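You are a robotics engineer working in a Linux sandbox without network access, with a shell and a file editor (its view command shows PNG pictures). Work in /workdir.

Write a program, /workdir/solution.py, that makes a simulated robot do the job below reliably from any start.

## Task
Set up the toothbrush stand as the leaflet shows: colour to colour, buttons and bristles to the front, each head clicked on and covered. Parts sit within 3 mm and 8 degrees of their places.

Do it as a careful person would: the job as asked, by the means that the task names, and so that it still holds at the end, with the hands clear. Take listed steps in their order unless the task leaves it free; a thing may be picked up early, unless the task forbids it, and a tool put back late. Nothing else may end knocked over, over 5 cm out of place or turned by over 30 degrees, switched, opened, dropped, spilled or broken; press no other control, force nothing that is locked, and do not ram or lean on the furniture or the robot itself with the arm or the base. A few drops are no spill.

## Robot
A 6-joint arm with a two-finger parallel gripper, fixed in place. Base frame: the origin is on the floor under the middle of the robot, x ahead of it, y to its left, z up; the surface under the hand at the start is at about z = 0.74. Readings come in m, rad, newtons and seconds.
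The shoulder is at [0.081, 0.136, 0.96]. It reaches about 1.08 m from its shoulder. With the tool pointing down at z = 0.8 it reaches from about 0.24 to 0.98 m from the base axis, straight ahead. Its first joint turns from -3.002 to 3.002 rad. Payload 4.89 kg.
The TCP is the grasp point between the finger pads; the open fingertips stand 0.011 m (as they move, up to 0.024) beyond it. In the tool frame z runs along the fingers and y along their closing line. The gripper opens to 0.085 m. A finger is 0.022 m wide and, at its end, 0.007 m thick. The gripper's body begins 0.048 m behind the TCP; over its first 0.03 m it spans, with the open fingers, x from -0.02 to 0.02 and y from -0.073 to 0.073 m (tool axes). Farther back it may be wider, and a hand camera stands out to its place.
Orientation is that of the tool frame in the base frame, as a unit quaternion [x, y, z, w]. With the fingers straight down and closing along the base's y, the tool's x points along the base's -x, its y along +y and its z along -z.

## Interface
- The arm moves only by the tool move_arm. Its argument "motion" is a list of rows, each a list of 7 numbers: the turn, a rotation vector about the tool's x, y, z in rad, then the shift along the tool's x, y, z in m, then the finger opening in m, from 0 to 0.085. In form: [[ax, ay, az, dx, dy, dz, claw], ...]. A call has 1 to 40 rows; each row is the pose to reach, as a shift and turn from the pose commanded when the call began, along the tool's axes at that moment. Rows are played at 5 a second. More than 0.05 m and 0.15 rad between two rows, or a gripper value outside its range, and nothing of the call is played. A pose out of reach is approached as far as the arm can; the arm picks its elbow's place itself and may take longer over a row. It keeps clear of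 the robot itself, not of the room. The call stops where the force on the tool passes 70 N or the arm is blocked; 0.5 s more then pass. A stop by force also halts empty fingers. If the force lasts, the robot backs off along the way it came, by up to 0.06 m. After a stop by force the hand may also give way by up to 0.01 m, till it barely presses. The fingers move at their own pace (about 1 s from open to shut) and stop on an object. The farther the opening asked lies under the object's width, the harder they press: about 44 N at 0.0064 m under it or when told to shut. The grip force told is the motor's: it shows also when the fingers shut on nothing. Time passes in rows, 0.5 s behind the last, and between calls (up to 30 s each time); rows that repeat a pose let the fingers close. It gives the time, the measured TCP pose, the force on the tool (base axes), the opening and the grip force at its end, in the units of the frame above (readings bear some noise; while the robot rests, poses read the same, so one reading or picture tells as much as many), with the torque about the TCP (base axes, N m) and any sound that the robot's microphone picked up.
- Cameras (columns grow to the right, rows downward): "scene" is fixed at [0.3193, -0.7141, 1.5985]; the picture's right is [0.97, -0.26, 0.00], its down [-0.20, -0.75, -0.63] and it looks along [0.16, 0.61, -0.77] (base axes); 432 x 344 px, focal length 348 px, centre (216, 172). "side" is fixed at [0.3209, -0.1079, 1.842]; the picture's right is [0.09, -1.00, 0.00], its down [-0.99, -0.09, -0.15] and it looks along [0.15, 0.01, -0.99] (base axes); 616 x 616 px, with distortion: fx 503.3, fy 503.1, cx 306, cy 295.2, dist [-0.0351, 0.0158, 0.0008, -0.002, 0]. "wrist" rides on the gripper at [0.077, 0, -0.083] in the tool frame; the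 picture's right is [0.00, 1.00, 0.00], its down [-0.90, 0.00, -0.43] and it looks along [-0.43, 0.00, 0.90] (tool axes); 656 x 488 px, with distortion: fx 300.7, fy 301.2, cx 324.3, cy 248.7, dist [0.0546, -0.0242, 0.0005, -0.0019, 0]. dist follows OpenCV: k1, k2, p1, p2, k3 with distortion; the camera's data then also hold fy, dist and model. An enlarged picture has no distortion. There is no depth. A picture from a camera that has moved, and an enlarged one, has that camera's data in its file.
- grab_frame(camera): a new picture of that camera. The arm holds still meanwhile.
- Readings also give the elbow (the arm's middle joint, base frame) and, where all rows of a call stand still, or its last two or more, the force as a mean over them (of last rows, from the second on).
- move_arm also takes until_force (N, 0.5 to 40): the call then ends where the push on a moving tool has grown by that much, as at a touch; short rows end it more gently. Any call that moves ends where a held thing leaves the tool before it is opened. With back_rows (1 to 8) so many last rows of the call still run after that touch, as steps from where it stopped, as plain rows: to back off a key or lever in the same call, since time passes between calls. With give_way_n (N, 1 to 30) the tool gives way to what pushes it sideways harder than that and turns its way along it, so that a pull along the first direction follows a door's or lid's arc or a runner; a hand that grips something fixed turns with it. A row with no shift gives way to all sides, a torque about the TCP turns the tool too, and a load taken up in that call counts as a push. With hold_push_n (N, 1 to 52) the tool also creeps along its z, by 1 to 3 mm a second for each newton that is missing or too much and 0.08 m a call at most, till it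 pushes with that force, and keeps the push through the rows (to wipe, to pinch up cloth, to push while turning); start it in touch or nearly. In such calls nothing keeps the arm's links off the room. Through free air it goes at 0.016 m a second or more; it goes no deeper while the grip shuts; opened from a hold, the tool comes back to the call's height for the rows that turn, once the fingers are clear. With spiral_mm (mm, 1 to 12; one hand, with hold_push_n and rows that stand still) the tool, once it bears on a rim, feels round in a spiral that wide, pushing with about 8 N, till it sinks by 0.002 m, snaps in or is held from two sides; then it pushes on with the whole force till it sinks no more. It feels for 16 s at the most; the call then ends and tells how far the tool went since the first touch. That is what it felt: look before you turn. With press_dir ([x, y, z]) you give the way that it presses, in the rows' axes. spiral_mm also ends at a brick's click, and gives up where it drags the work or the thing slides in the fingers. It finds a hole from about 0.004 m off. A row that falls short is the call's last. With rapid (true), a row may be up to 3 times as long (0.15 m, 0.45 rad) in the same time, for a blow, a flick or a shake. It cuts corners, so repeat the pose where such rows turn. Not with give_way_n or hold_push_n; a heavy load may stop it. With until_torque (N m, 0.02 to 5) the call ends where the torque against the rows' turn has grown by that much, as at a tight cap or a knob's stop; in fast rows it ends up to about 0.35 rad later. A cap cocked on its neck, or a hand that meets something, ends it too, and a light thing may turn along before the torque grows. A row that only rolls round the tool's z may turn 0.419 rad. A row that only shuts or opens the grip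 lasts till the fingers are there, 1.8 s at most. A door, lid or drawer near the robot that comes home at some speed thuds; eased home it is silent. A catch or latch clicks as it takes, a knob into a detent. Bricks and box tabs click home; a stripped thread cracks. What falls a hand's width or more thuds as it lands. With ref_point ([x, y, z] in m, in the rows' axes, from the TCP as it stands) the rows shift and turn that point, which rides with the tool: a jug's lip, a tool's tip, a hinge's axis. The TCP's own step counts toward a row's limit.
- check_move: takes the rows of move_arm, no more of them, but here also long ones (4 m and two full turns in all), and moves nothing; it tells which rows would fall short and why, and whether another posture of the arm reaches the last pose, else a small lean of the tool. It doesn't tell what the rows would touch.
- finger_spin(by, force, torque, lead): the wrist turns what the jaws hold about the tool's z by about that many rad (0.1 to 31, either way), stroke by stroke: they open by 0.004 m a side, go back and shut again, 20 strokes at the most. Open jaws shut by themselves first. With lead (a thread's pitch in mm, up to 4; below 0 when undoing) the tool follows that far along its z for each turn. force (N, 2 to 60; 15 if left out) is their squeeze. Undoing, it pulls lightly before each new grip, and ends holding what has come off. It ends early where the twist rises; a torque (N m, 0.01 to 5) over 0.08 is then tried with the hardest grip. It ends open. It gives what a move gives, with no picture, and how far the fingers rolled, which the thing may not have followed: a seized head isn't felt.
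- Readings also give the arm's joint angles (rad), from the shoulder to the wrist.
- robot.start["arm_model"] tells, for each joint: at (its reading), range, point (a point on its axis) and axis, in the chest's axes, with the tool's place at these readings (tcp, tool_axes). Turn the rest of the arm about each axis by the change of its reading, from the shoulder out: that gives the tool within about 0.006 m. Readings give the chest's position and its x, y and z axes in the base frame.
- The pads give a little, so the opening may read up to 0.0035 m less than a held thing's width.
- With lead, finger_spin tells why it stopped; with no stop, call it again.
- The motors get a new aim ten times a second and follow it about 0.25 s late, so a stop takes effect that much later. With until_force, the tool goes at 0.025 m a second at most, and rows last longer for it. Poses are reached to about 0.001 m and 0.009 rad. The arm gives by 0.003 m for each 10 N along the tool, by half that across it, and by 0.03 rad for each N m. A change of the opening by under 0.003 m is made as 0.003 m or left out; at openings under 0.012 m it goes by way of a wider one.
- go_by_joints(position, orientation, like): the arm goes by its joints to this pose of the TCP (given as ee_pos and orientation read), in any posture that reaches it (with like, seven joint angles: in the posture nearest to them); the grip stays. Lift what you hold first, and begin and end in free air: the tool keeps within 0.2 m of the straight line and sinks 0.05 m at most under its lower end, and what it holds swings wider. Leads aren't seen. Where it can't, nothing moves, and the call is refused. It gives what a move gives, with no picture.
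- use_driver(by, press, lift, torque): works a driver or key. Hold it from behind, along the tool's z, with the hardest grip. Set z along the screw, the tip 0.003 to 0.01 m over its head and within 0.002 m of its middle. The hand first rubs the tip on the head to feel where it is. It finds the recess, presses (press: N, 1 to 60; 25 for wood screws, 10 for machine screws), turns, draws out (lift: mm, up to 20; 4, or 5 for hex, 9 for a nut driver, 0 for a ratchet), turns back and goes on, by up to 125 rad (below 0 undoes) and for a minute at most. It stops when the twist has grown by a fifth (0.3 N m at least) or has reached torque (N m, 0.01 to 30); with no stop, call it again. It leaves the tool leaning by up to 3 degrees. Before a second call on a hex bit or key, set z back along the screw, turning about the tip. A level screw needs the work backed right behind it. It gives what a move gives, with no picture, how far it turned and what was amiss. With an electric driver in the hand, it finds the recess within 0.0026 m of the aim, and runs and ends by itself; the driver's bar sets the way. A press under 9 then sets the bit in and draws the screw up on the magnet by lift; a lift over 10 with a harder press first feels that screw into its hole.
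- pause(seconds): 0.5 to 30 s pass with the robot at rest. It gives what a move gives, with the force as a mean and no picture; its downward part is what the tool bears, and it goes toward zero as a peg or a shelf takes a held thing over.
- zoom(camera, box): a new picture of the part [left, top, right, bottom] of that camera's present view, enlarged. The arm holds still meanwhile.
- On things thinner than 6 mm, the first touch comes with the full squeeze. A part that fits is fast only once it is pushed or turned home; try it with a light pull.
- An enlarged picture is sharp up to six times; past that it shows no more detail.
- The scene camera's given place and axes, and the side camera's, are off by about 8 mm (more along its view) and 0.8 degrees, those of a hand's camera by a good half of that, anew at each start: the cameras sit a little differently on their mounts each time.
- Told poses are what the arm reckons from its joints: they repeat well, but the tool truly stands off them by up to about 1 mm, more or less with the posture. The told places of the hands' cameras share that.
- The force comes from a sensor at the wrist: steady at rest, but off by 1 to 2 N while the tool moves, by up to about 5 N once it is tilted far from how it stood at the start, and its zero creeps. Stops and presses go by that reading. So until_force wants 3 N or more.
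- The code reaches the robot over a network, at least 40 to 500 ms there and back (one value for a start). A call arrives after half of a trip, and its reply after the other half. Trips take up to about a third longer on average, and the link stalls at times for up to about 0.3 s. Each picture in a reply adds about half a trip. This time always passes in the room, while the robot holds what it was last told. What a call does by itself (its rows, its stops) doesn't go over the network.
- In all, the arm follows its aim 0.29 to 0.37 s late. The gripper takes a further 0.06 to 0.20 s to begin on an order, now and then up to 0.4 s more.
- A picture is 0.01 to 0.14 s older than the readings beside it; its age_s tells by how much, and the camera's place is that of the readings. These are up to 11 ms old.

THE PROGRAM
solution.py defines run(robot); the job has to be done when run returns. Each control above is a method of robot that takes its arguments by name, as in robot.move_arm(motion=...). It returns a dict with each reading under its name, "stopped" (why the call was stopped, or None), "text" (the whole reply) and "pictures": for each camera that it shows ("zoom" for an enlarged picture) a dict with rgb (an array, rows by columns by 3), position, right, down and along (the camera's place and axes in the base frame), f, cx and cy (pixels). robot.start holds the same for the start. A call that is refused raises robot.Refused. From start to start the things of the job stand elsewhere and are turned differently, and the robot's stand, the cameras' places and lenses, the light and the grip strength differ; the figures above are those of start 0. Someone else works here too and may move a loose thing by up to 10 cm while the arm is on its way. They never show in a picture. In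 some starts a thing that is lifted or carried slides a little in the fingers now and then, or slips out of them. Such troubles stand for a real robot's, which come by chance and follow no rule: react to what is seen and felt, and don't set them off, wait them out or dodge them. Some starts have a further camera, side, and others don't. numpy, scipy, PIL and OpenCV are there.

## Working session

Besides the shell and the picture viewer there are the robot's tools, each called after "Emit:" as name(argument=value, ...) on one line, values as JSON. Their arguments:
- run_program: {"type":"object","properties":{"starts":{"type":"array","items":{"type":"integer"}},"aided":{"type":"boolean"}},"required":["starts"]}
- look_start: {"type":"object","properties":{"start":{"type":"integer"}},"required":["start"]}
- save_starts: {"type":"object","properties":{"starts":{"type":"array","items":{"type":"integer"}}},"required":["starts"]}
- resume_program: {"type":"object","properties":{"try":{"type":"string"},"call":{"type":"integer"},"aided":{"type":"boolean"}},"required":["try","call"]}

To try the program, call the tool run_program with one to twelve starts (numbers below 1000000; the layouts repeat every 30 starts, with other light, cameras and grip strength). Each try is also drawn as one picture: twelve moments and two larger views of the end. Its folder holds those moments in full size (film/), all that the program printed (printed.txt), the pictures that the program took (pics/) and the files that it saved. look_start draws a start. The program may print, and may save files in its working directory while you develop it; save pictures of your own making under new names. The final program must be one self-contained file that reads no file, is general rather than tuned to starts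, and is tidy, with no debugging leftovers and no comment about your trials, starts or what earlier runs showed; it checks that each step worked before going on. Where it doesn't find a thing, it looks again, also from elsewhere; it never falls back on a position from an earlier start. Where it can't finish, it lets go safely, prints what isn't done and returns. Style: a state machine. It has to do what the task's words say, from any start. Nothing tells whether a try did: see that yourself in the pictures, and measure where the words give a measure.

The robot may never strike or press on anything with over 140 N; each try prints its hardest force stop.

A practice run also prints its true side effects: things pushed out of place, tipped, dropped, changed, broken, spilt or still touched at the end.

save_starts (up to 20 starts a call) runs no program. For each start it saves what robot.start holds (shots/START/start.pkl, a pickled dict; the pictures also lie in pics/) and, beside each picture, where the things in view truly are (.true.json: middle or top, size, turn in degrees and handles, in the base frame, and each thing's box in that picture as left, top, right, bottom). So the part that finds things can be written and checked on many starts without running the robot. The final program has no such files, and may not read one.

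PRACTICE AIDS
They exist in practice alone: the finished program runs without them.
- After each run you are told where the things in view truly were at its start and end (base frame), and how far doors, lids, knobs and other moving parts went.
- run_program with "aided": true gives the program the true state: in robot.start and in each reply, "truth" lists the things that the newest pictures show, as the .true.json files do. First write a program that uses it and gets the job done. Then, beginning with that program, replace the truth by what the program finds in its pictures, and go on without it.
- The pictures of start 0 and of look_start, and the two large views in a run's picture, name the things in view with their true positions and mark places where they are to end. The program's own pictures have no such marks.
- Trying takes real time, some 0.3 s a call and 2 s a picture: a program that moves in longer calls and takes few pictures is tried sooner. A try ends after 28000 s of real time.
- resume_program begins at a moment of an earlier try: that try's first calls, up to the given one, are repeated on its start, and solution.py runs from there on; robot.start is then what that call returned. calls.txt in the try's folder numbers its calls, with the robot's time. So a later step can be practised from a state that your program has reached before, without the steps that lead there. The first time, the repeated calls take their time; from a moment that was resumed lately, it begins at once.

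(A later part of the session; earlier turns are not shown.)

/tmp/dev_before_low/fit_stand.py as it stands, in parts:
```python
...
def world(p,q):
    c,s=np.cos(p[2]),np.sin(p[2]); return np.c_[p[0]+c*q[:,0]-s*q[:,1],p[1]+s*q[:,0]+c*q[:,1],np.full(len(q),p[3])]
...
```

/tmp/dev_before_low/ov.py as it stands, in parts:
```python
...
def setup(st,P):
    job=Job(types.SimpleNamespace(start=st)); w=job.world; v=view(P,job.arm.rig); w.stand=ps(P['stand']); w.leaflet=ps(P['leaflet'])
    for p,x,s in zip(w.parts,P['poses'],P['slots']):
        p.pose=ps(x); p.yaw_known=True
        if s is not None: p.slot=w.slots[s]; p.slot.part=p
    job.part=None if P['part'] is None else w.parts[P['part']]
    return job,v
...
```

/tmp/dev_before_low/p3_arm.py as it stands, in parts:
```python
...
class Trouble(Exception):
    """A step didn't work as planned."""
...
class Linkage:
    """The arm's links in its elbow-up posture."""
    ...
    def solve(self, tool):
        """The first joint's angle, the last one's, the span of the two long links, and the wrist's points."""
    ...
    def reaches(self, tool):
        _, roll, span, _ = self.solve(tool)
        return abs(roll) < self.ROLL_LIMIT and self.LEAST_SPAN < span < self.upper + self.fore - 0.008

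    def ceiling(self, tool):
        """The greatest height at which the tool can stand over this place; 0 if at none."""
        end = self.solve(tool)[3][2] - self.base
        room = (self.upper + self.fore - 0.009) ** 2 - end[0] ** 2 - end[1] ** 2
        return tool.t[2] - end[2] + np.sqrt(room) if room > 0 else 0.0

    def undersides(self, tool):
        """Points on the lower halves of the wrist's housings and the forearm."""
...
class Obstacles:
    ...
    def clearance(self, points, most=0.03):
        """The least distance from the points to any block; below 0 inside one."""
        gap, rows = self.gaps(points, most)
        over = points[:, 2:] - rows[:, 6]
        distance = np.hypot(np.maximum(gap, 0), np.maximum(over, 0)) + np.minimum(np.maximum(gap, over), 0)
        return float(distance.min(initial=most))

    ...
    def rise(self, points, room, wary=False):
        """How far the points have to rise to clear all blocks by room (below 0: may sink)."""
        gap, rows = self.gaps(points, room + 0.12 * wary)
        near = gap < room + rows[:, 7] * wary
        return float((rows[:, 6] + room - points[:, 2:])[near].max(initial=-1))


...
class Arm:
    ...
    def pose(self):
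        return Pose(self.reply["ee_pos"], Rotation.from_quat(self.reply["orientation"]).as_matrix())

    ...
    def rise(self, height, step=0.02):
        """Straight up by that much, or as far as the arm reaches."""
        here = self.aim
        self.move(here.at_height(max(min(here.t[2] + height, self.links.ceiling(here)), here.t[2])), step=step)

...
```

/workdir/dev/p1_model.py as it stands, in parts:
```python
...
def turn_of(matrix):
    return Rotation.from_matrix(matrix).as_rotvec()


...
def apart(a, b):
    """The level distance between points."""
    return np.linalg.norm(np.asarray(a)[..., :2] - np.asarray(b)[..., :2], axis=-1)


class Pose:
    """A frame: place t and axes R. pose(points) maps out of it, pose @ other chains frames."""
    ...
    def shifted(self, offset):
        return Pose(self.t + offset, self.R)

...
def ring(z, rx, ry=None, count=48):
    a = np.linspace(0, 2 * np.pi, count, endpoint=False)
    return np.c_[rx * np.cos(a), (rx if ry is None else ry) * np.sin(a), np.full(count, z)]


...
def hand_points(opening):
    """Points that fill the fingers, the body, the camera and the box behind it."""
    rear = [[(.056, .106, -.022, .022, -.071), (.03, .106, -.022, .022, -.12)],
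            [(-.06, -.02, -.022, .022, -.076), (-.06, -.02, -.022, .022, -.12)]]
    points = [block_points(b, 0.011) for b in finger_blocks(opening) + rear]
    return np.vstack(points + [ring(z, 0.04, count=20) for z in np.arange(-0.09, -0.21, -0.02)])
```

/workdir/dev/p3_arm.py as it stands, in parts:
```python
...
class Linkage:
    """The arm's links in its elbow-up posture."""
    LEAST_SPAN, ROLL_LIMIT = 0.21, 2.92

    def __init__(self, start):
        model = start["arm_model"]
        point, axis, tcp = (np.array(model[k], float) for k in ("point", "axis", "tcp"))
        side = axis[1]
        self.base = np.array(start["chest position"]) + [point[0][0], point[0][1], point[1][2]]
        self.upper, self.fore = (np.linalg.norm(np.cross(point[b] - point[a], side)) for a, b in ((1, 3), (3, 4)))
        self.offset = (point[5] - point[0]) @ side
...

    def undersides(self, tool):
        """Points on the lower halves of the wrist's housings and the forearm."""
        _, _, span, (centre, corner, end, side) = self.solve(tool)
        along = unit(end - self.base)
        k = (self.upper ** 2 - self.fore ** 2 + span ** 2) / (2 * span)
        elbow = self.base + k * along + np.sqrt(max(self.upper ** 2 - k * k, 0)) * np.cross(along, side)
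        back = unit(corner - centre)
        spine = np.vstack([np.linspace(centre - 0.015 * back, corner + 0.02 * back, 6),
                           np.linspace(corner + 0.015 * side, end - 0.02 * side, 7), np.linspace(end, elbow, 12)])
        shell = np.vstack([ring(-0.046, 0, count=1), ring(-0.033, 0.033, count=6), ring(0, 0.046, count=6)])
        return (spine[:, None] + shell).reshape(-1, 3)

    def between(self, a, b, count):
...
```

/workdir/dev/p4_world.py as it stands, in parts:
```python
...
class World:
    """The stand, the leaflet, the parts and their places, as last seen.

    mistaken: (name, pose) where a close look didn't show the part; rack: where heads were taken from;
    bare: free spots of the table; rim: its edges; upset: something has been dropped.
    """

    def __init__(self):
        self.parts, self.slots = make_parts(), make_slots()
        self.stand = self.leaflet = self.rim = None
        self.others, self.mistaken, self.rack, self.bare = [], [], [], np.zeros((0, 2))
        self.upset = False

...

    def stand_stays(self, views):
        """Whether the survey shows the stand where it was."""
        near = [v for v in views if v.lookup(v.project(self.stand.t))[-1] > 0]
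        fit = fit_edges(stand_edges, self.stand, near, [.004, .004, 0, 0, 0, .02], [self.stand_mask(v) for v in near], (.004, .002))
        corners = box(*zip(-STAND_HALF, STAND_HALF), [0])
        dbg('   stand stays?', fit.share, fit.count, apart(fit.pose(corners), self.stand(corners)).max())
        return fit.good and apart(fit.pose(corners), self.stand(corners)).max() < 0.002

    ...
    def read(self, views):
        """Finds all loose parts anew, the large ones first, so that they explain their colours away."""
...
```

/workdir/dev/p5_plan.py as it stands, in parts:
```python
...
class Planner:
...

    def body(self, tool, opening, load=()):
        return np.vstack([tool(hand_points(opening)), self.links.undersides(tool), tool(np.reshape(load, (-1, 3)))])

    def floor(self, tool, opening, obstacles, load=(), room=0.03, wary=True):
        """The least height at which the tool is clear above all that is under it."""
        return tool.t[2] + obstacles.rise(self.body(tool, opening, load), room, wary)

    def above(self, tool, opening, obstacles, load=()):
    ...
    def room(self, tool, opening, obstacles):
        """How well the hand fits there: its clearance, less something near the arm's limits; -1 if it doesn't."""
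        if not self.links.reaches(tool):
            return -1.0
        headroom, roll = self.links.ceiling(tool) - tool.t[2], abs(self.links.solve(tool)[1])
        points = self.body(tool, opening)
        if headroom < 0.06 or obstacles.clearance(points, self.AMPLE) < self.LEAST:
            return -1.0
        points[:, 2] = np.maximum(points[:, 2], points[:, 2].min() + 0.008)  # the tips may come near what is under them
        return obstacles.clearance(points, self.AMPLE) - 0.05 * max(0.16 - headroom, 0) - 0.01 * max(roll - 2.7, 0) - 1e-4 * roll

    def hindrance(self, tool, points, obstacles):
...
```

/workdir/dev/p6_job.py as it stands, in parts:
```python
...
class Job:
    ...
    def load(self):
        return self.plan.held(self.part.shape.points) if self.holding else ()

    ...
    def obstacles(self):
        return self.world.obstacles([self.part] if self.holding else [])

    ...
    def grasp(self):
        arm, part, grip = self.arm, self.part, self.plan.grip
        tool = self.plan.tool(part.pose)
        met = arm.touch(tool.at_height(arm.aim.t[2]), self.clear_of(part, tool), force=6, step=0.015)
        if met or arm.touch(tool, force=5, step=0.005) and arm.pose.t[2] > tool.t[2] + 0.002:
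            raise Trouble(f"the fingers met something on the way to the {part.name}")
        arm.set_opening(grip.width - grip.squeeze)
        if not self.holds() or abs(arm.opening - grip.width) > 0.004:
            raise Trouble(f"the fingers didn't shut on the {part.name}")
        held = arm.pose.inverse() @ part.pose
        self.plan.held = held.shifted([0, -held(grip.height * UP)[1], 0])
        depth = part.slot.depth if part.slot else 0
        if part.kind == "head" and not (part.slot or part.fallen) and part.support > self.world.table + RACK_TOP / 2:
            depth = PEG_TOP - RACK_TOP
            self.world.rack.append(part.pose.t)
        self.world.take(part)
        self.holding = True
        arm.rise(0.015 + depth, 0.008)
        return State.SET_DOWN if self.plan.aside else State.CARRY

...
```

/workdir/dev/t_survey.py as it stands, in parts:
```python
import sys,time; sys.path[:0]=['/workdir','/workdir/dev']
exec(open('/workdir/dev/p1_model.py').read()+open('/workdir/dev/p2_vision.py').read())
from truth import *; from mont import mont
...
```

View /workdir/runs/027_start64/film.png

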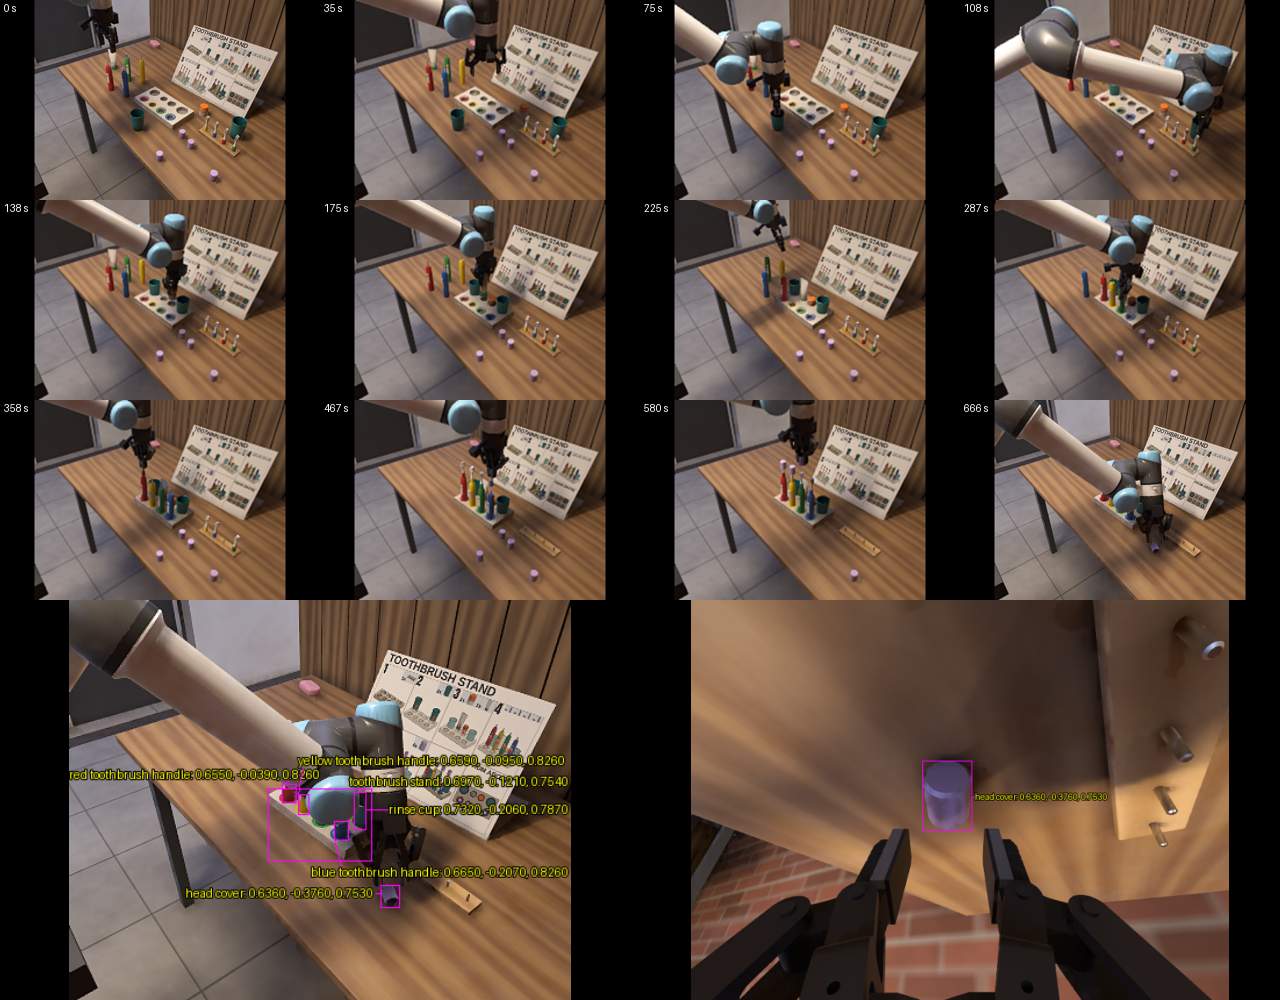

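```bash
cd /workdir/dev && cat > t_short.py <<'E'
from ov import *
st,L=load('026_start64')
print(st['arm_model'])
lk=Linkage(st); print(vars(lk))
tool=Pose([0.6427,-0.3713,0.7785],Rotation.from_quat([0.83,0.494,-0.219,0.141]).as_matrix())
pan,roll,span,(centre,corner,end,side)=lk.solve(tool)
print(pan,roll,span,centre,corner,end,side)
U=lk.undersides(tool)
for n,p in dict(red=[.655,-.039,.9585],yellow=[.659,-.095,.9585],green=[.662,-.151,.9585],blue=[.665,-.207,.955]).items():
    p=np.array(p)
    print(n,'nearest underside',np.linalg.norm(U-p,axis=1).min(), 'to centre',p-centre,'to corner',p-corner,'to end',p-end)
P=min(L,key=lambda P:abs(P['call']-358)); job,v=setup(st,P)
ob=job.world.obstacles([job.part]); print(ob.clearance(U), ob.clearance(lk.undersides(tool.shifted([-.0027,.0022,-.0084]))))
print(ob.rows)
E
python3 t_short.py
```

```text
{'at': [-0.14888, 0.02845, 0.0, 1.87396, 1.90258, 1.57045, -0.14888], 'range': [[-2.96706, 2.96706], [-1.65806, 1.95477], [0.0, 0.0], [0.03491, 2.86234], [-1.15192, 4.76475], [-2.96706, 2.96706], [-3.05433, 3.05433]], 'point': [[0.06, 0.0, 0.0], [0.0805, 0.1365, 0.0], [0.0805, 0.1365, 0.0], [0.073, 0.0051, 0.4248], [0.4395, -0.0498, 0.2972], [0.4583, 0.0758, 0.2972], [0.5573, 0.061, 0.1972]], 'axis': [[0.0, 0.0, 1.0], [0.1483, 0.9889, 0.0], [0.0, 0.0, 0.0], [0.1483, 0.9889, 0.0], [-0.1483, -0.9889, 0.0], [-0.9889, 0.1483, -0.0001], [0.0002, 0.0003, -1.0]], 'slides': [False, False, False, False, False, False, False], 'tcp': [0.5573, 0.061, 0.0552], 'tool_axes': [[-1.0, -0.0001, -0.0002], [-0.0001, 1.0, 0.0003], [0.0002, 0.0003, -1.0]]}
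{'base': array([0.06, 0.  , 0.96]), 'upper': np.float64(0.4249536228624965), 'fore': np.float64(0.3919249005683696), 'offset': np.float64(0.13402651), 'wrist': np.float64(0.10008594000000004), 'hand': np.float64(0.24201536)}
-0.5866511636288211 1.4618898235858304 0.5761266922134263 [ 0.697 -0.262  0.988] [ 0.614 -0.207  0.98 ] [ 0.54  -0.319  0.98 ] [0.554 0.833 0.   ]
red nearest underside 0.1182666949809374 to centre [-0.042  0.223 -0.029] to corner [ 0.041  0.168 -0.022] to end [ 0.115  0.28  -0.022]
yellow nearest underside 0.0651958061236663 to centre [-0.038  0.167 -0.029] to corner [ 0.045  0.112 -0.022] to end [ 0.119  0.224 -0.022]
green nearest underside 0.027985086449687262 to centre [-0.035  0.111 -0.029] to corner [ 0.048  0.056 -0.022] to end [ 0.122  0.168 -0.022]
blue nearest underside 0.012677009520477052 to centre [-0.032  0.055 -0.033] to corner [ 0.051  0.    -0.025] to end [ 0.125  0.112 -0.025]
0.0037092355190308703 0.0059710273804266766
[[ 0.6    0.     0.     2.     2.     0.     0.741  0.   ]
 [ 0.655 -0.039 -1.498  0.     0.     0.014  0.867  0.1  ]
 [ 0.655 -0.039 -1.498  0.     0.     0.013  0.884  0.1  ]
 [ 0.655 -0.039 -1.498  0.     0.     0.005  0.906  0.1  ]
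 [ 0.659 -0.095 -1.513  0.     0.     0.014  0.867  0.1  ]
 [ 0.659 -0.095 -1.513  0.     0.     0.013  0.884  0.1  ]
 [ 0.659 -0.095 -1.513  0.     0.     0.005  0.906  0.1  ]
 [ 0.662 -0.151 -1.496  0.     0.     0.014  0.867  0.1  ]
 [ 0.662 -0.151 -1.496  0.     0.     0.013  0.884  0.1  ]
 [ 0.662 -0.151 -1.496  0.     0.     0.005  0.906  0.1  ]
 [ 0.664 -0.207 -1.514  0.     0.     0.014  0.867  0.1  ]
 [ 0.664 -0.207 -1.514  0.     0.     0.013  0.884  0.1  ]
 [ 0.664 -0.207 -1.514  0.     0.     0.005  0.906  0.1  ]
 [ 0.732 -0.206  0.329  0.     0.     0.028  0.827  0.1  ]
 [ 0.721 -0.031  0.329  0.     0.     0.028  0.827  0.1  ]
 [ 0.725 -0.093  1.642  0.003  0.     0.016  0.789  0.1  ]
 [ 0.725 -0.093  1.642  0.009  0.     0.012  0.819  0.1  ]
 [ 0.725 -0.093  1.642  0.014  0.     0.008  0.844  0.1  ]
 [ 0.725 -0.093  1.642  0.018  0.     0.005  0.869  0.1  ]
 [ 0.728 -0.144 -0.72   0.     0.     0.018  0.797  0.1  ]
 [ 0.657 -0.039  0.853  0.     0.     0.012  0.958  0.1  ]
 [ 0.664 -0.151  0.853  0.     0.     0.012  0.958  0.1  ]
 [ 0.66  -0.095  0.591  0.     0.     0.012  0.958  0.1  ]
 [ 0.655 -0.039 -1.503  0.     0.     0.008  0.956  0.1  ]
 [ 0.658 -0.095 -1.503  0.     0.     0.008  0.956  0.1  ]
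 [ 0.662 -0.151 -1.503  0.     0.     0.008  0.956  0.1  ]
 [ 0.665 -0.207 -1.503  0.     0.     0.008  0.956  0.1  ]
 [ 0.696 -0.121 -1.503  0.125  0.065  0.     0.769  0.1  ]
 [ 0.991 -0.178 -1.466  0.21   0.1    0.006  0.762  0.   ]
 [ 1.004 -0.176 -1.466  0.21   0.1    0.006  0.784  0.   ]
 [ 1.016 -0.175 -1.466  0.21   0.1    0.006  0.805  0.   ]
 [ 1.028 -0.174 -1.466  0.21   0.1    0.006  0.826  0.   ]
 [ 1.041 -0.172 -1.466  0.21   0.1    0.006  0.848  0.   ]
 [ 1.053 -0.171 -1.466  0.21   0.1    0.006  0.869  0.   ]
 [ 1.065 -0.17  -1.466  0.21   0.1    0.006  0.891  0.   ]
 [ 1.078 -0.168 -1.466  0.21   0.1    0.006  0.912  0.   ]
 [ 1.09  -0.167 -1.466  0.21   0.1    0.006  0.934  0.   ]
 [ 1.102 -0.166 -1.466  0.21   0.1    0.006  0.955  0.   ]
 [ 1.115 -0.165 -1.466  0.21   0.1    0.006  0.976  0.   ]
 [ 1.127 -0.163 -1.466  0.21   0.1    0.006  0.998  0.   ]]
```

View /workdir/runs/027_start64/pics/406_zoom.png

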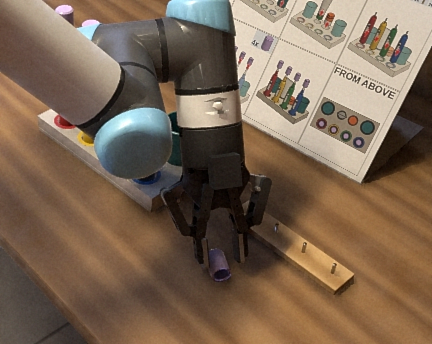

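```bash
cd /workdir/dev && cp -r /workdir/dev /tmp/dev_before_caps 2>/dev/null; python3 - <<'E'
import re
def sub(f,a,b,n=1):
    s=open(f).read(); assert s.count(a)==n,(f,a,s.count(a)); open(f,'w').write(s.replace(a,b))
sub('p3_arm.py','LEAST_SPAN, ROLL_LIMIT = 0.21, 2.92','LEAST_SPAN, ROLL_LIMIT, RADIUS = 0.21, 2.92, 0.05')
sub('p3_arm.py','''    def undersides(self, tool):
        """Points on the lower halves of the wrist's housings and the forearm."""''','''    def spine(self, tool):
        """Points along the middle of the wrist's housings and the forearm."""''')
sub('p3_arm.py','''        spine = np.vstack([np.linspace(centre - 0.015 * back, corner + 0.02 * back, 6),
                           np.linspace(corner + 0.015 * side, end - 0.02 * side, 7), np.linspace(end, elbow, 12)])
        shell = np.vstack([ring(-0.046, 0, count=1), ring(-0.033, 0.033, count=6), ring(0, 0.046, count=6)])
        return (spine[:, None] + shell).reshape(-1, 3)
''','''        return np.vstack([np.linspace(centre - 0.015 * back, corner + 0.02 * back, 9),
                          np.linspace(corner + 0.015 * side, end - 0.02 * side, 11), np.linspace(end, elbow, 18)])
''')
sub('p1_model.py','np.arange(-0.09, -0.21, -0.02)','np.arange(-0.09, -0.215, -0.012)')
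sub('p5_plan.py','''    def body(self, tool, opening, load=()):
        return np.vstack([tool(hand_points(opening)), self.links.undersides(tool), tool(np.reshape(load, (-1, 3)))])

''','')
sub('p5_plan.py','''        return tool.t[2] + obstacles.rise(self.body(tool, opening, load), room, wary)
''','''        points, spine = tool(np.vstack([hand_points(opening), np.reshape(load, (-1, 3))])), self.links.spine(tool)
        return tool.t[2] + max(obstacles.rise(points, room, wary), obstacles.rise(spine, room + Linkage.RADIUS, wary))
''')
sub('p5_plan.py','''        """How well the hand fits there: its clearance, less something near the arm's limits; -1 if it doesn't."""
        if not self.links.reaches(tool):
            return -1.0
        headroom, roll = self.links.ceiling(tool) - tool.t[2], abs(self.links.solve(tool)[1])
        points = self.body(tool, opening)
        if headroom < 0.06 or obstacles.clearance(points, self.AMPLE) < self.LEAST:
            return -1.0
        points[:, 2] = np.maximum(points[:, 2], points[:, 2].min() + 0.008)  # the tips may come near what is under them
        return obstacles.clearance(points, self.AMPLE) - 0.05 * max(0.16 - headroom, 0) - 0.01 * max(roll - 2.7, 0) - 1e-4 * roll
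''','''        """How well hand and arm fit there: their clearance, less something near limits and snags; -1 if they don't."""
        if not self.links.reaches(tool):
            return -1.0
        headroom, roll = self.links.ceiling(tool) - tool.t[2], abs(self.links.solve(tool)[1])
        points = tool(hand_points(opening))
        arm_room = obstacles.clearance(self.links.spine(tool), self.AMPLE + Linkage.RADIUS) - Linkage.RADIUS
        if headroom < 0.06 or min(arm_room, obstacles.clearance(points, self.AMPLE)) < self.LEAST:
            return -1.0
        points[:, 2] = np.maximum(points[:, 2], points[:, 2].min() + 0.008)  # the tips may come near what is under them
        strain = 0.05 * max(0.16 - headroom, 0) + 0.01 * max(roll - 2.7, 0) + 1e-4 * roll
        return min(arm_room, obstacles.clearance(points, self.AMPLE)) - strain - 0.02 * self.world.snags_near(tool)
''')
sub('p4_world.py','''    mistaken: (name, pose) where a close look didn't show the part; rack: where heads were taken from;
    bare: free spots of the table; rim: its edges; upset: something has been dropped.''','''    mistaken: (name, pose) where a close look didn't show the part; snags: tool poses that something kept
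    the arm from; rack: where heads were taken from; bare: free spots of the table; rim: its edges;
    upset: something has been dropped.''')
sub('p4_world.py','self.others, self.mistaken, self.rack, self.bare = [], [], [], np.zeros((0, 2))','self.others, self.mistaken, self.snags, self.rack, self.bare = [], [], [], [], np.zeros((0, 2))')
sub('p4_world.py','''    def stand_stays(self, views):''','''    def snags_near(self, tool):
        """How often the arm was kept from such a pose."""
        return sum(apart(tool.t, snag.t) < 0.015 and np.linalg.norm(turn_of(snag.R.T @ tool.R)) < 0.6 for snag in self.snags)

    def stand_stays(self, views):''')
sub('p6_job.py','''            raise Trouble(f"the fingers met something on the way to the {part.name}")''','''            self.world.snags.append(tool)
            raise Trouble(f"the arm met something on the way to the {part.name}")''')
E
cat t_plan.py t_fall.py t_held.py; grep -n "undersides\|\.body(" *.py; grep -n "class Fit" -A28 p2_vision.py; grep -n "def best_pose" -A22 p2_vision.py
```

```text
from lib import *
import types
st,L=load('012_start14'); R=types.SimpleNamespace(start=st); job=Job(R); exec(open('cache.py').read()); _restore(job); w=job.world
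Y={'red handle':-76,'green handle':-103,'blue handle':-86,'yellow handle':-102,'tube':126}
for p in w.parts:
    if p.period: p.pose=upright(*p.pose.t,rad(Y.get(p.name,-85))); p.yaw_known=True
for s in w.slots:
    p=[p for p in w.parts if p.slot is None and p.kind==s.kind and p.colour in ('',s.colour)][0]
    t=time.time(); g=job.planner.grasp(p,s); t1=time.time(); v=job.planner.vantage(p,heading(p.pose.t))
    print(s.name,g.grip.height,'%.4f'%g.score,round(np.degrees(wrap(azimuth_of(g.tool(p.pose))))),round(180-np.degrees(g.held.lean)),job.planner.hover(g,p.pose).t,v and v.t,'%.1f %.1f'%(t1-t,time.time()-t1))
    p.pose=w.place_of(s); p.slot=s; s.part=p
from ov import *
import collections,multiprocessing as mp
def one(run):
    st,L=load(run); out=collections.defaultdict(collections.Counter); rng=np.random.default_rng(1)
    for P in [P for P in L if P['held'] is not None][::6]:
        job,v=setup(st,P); w=job.world; w.bare=(grid(.3,.02)+[.6,-.1,0])[:,:2]; p=job.part; old=p.pose; n=0
        while n<8:
            k=rng.uniform(0,1); xy=old.t[:2]*k+w.stand.t[:2]*(1-k)+rng.normal(0,.03,2)
            p.pose=p.shape.resting(*xy,w.table,rng.choice(p.shape.leans[1:]),rng.uniform(0,6.28))
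            if w.obstacles([p]).elbow_room(p.pose(p.shape.skin),w.table).min()<0: continue
            n+=1; g=job.planner.detour(p)
            out[p.kind]['none' if g is None else 'move' if abs(Pose([0,0,0],g.axes).lean-p.pose.lean)<.1 else 'turn']+=1
    return out
if __name__=='__main__':
    T=collections.defaultdict(collections.Counter)
    with mp.Pool(2) as p:
        for o in p.map(one,sys.argv[1:]):
            for k,c in o.items(): T[k]+=c
    for k,c in T.items(): print(k,dict(c))
from ov import *
import ov,lib,multiprocessing as mp
def one(run):
    st,L=load(run); out=[]
    for P in L:
        if P['held'] is None or P['f']<330: continue
        job,v=setup(st,P); p=job.part; pose=v.tool@ps(P['held']); msg=[]
        lib.__dict__['dbg']=lambda *a: msg.append(' '.join(map(str,a)))
        p.yaw_known=bool(p.period)
        t0=time.time(); f=fit_held(p,pose,GRIPS[p.kind][0].give,v); dt=time.time()-t0
        slide=(f.pose.t-pose.t)@pose.R[:,2]*1000; s=''
        T=[t for t in P.get('truth') or [] if 'centre' in t and np.linalg.norm(np.array(t['centre'])-pose([0,0,p.shape.length/2]))<.025 and {'handle':'toothbrush h','head':'brush head'}.get(p.kind,p.kind) in t['name']]
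        e=None
        if T: e=(f.pose([0,0,p.shape.length/2])-T[0]['centre'])*1000
        if abs(slide)>1.8 or not f.good or f.share<.7 or e is not None and abs(e).max()>2: out.append('%s %d %s %.1fs slide %.1f col %.2f err %s\n     %s'%(run,P['call'],p.name,dt,slide,f.colour,e if e is None else e.round(1),msg[-1][-170:]))
    return '\n'.join(out)
if __name__=='__main__':
    with mp.Pool(2) as p: print('\n'.join(p.map(one,sys.argv[1:])))
old_job.py:15:        return tool.t[2] + obstacles.rise(self.body(tool), room, wary)
t_low.py:32:        cl=[o2.clearance(job.planner.body(q,arm.asked,job.load),0.05) for q in lagged(rows)]
t_short.py:8:U=lk.undersides(tool)
t_short.py:13:ob=job.world.obstacles([job.part]); print(ob.clearance(U), ob.clearance(lk.undersides(tool.shifted([-.0027,.0022,-.0084]))))
x1.py:6:    def room(t): return ob.clearance(np.vstack([t(pts),L.undersides(t)]),0.012) if L.reaches(t) and L.reaches(t.shifted([0,0,.07])) else -1
x2.py:11:                if tool is not None and np.linalg.norm(tool.t-part.pose.t)<.3 and w.obstacles().clearance(arm.links.undersides(tool))>.025:
287:class Fit:
288-    """A fitted pose, with the share and count of the model's edge points that were found there."""
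289-    pose: Pose
290-    share: float
291-    count: int
292-    edges: list = field(default_factory=list)
293-    colour: float = 1.0
294-    mask: np.ndarray = None
295-
296-    @property
297-    def good(self):
298-        return self.count > 20 and self.share > (0.4 if self.colour > 0.05 else 0.8)
299-
300-    @property
301-    def merit(self):
302-        return self.share + 0.3 * self.colour
303-
304-
305-def faces(pose, side, view):
306-    """How squarely that side of the part is turned to the camera, seen along its axis: -1 to 1."""
307-    return float(unit(pose.inverse()(view.camera.t) * [1, 1, 0]) @ side)
308-
309-
310-def part_edges(shape, yaw_known=False, span=(0, 1)):
311-    """A function that gives the part's visible edge points between those heights, and their normals in a view."""
312-    def edges(pose, view):
313-        hulls = shape.hulls + [(hull, z) for hull, z, side in shape.details
314-                               if side is None or yaw_known and faces(pose, side, view) > 0.6]
315-        points, normals = ([x] for x in outline(hulls, pose, view, min(0.0015, shape.radius / 8)))
423:def best_pose(model, shape, poses, view, shifts, mask):
424-    """The one among those poses, plus one of the shifts, whose edges and colours fit best."""
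425-    results = []
426-    for pose in poses:
427-        scores = edge_support(model, pose, view, shifts, mask)
428-        top = np.argsort(-scores)[:12]
429-        scores = scores[top] + 0.25 * match(shape, pose, [view], shifts[top], [mask])
430-        results.append((scores.max(), pose.shifted(shifts[top[scores.argmax()]])))
431-    return max(results, key=lambda r: r[0])[1]
432-
433-
434-def fit_held(part, pose, give, view):
435-    """Fits the part in the fingers, which was at pose and may since have slid down or swung between the pads."""
436-    tool, mask = view.tool, view.free
437-    across, axis = tool.R[:, 1], pose.R[:, 2]
438-    axes = np.c_[unit(np.cross(across, axis)), across, axis]
439-    model = flattened(part_edges(part.shape, part.yaw_known), across @ pose.R, give)
440-    slides = np.outer(np.arange(-0.030, 0.0121, 0.001), axis)
441-    slides = (slides[:, None] + grid(0.0006, 0.0006, axes.T[:2])).reshape(-1, 3)
442-    swings = [nudged(pose, np.r_[0, 0, 0, 0, a, 0], tool.t, axes) for a in np.arange(-0.2, 0.2, 0.0012 / part.shape.length)]
443-    starts = [pose] + [best_pose(model, part.shape, poses, view, slides, mask) for poses in ([pose], swings)]
444-    fits = [fit_edges(model, start, [view], [.0006, .0004, .0015, .006, .012, 0], [mask], (.0015, .001, .0006), tool.t, axes)
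445-            for start in starts]
```

```bash
cd /workdir && n=$(grep -n "doesn't sit well" runs/026_start65/dbg.txt | head -1 | cut -d: -f1); sed -n "$((n-12)),$((n+14))p" runs/026_start65/dbg.txt | cut -c1-260
```

```text
[172]    locate green handle moved [-0.2421 -0.0185] at [0.6355 0.2908] yaw -50.6 share 0.8239 117 colour 0.7709
[172] == GRASP green handle t 352.8000
[173]    play 3 {'until_force': 6} [0.6352 0.2904 0.9287] e [-0.3 -0.4  0.2] F [0.2, -0.1, 0.6] w 0.0376 g 0.1000  
[174]    play 16 {'until_force': 5} [0.6354 0.2905 0.8541] e [-0.1 -0.3  0.3] F [0.2, -0.2, 0.5] w 0.0376 g 0.1000  
[175]    play 2  [0.6355 0.2905 0.8543] e [ 0.1 -0.1  0.3] F [0.4, -0.3, 0.4] w 0.0275 g 33.5000  
[176]    play 3  [0.6353 0.2905 0.8683] e [-0.1 -0.1 -0.7] F [0.6, -0.2, -1.3] w 0.0275 g 33.7000  
[176] == CARRY green handle t 362.9000
[176]    low [3, 3, 3, 3, 3, 3, 3, 3, 3, 3, 3, 3, 3, 3, 3, 3, 3, 3, 3, 3, 3, 3, 11, 11, 11, 11, 11, 11, 6, 6, 6, 6, 6, 6, 6, 6]
[177]    play 31  [ 0.5614 -0.0578  0.9142] e [-1.  -0.  -1.1] F [-0.2, -1.7, -0.6] w 0.0240 g 19.8000  
[177] == AIM green handle t 371.0000
[178]    TRUE green toothbrush handle [ 0.554 -0.044  0.846] -82.0000 {'tilt': 19, 'foot_top_z': [0.766, 0.926]}
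[178]    held green handle | foot [ 0.2 -0.2  0.2] turn [-0.  -0.1] share 0.12 15 | foot [  0.1   0.6 -30.1] turn [-0.  -0.3] share 0.22 28 | foot [ 21.4  -0.1 -24.5] turn [  0.3 -11.1] share 0.31 34
[178] !! TROUBLE AIM the green handle doesn't sit well in the fingers
[178] == RECOVER green handle t 371.0000
[178] == SET_DOWN green handle t 371.0000
[178]    low False
[179]    play 15  [0.5494 0.2501 0.9358] e [-0.6  0.1  0.5] F [0.0, -0.7, -0.2] w 0.0240 g 19.8000  
[180]    TRUE green toothbrush handle [0.536 0.256 0.868] -43.0000 {'tilt': 19, 'foot_top_z': [0.788, 0.947]}
[180]    held green handle | foot [0. 0. 0.] turn [0. 0.] share 0.00 0 | foot [ -0.3   0.5 -29.8] turn [0.1 0.1] share 0.12 16 | foot [ 21.2  -0.7 -25.6] turn [  0.  -10.8] share 0.23 26
[180]    bare? 212 [0.   0.   0.39 0.   0.   0.   0.   0.06 0.54 1.  ]
[180] !! TROUBLE SET_DOWN the spot for the green handle isn't free
[180] == RECOVER green handle t 376.4000
[180] == SET_DOWN green handle t 376.4000
[180]    low False
[181]    play 3  [0.5499 0.2902 0.9041] e [-0.1  0.2 -0.2] F [0.5, -0.8, -0.5] w 0.0235 g 19.5000  
[182]    TRUE green toothbrush handle [0.536 0.295 0.836] -42.0000 {'tilt': 19, 'foot_top_z': [0.756, 0.916]}
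[182]    held green handle | foot [0. 0. 0.] turn [0. 0.] share 0.00 0 | foot [ -0.2   0.4 -30. ] turn [-0.  -0.2] share 0.14 18 | foot [ 21.7  -0.6 -26.1] turn [  0.1 -10.9] share 0.28 31
```

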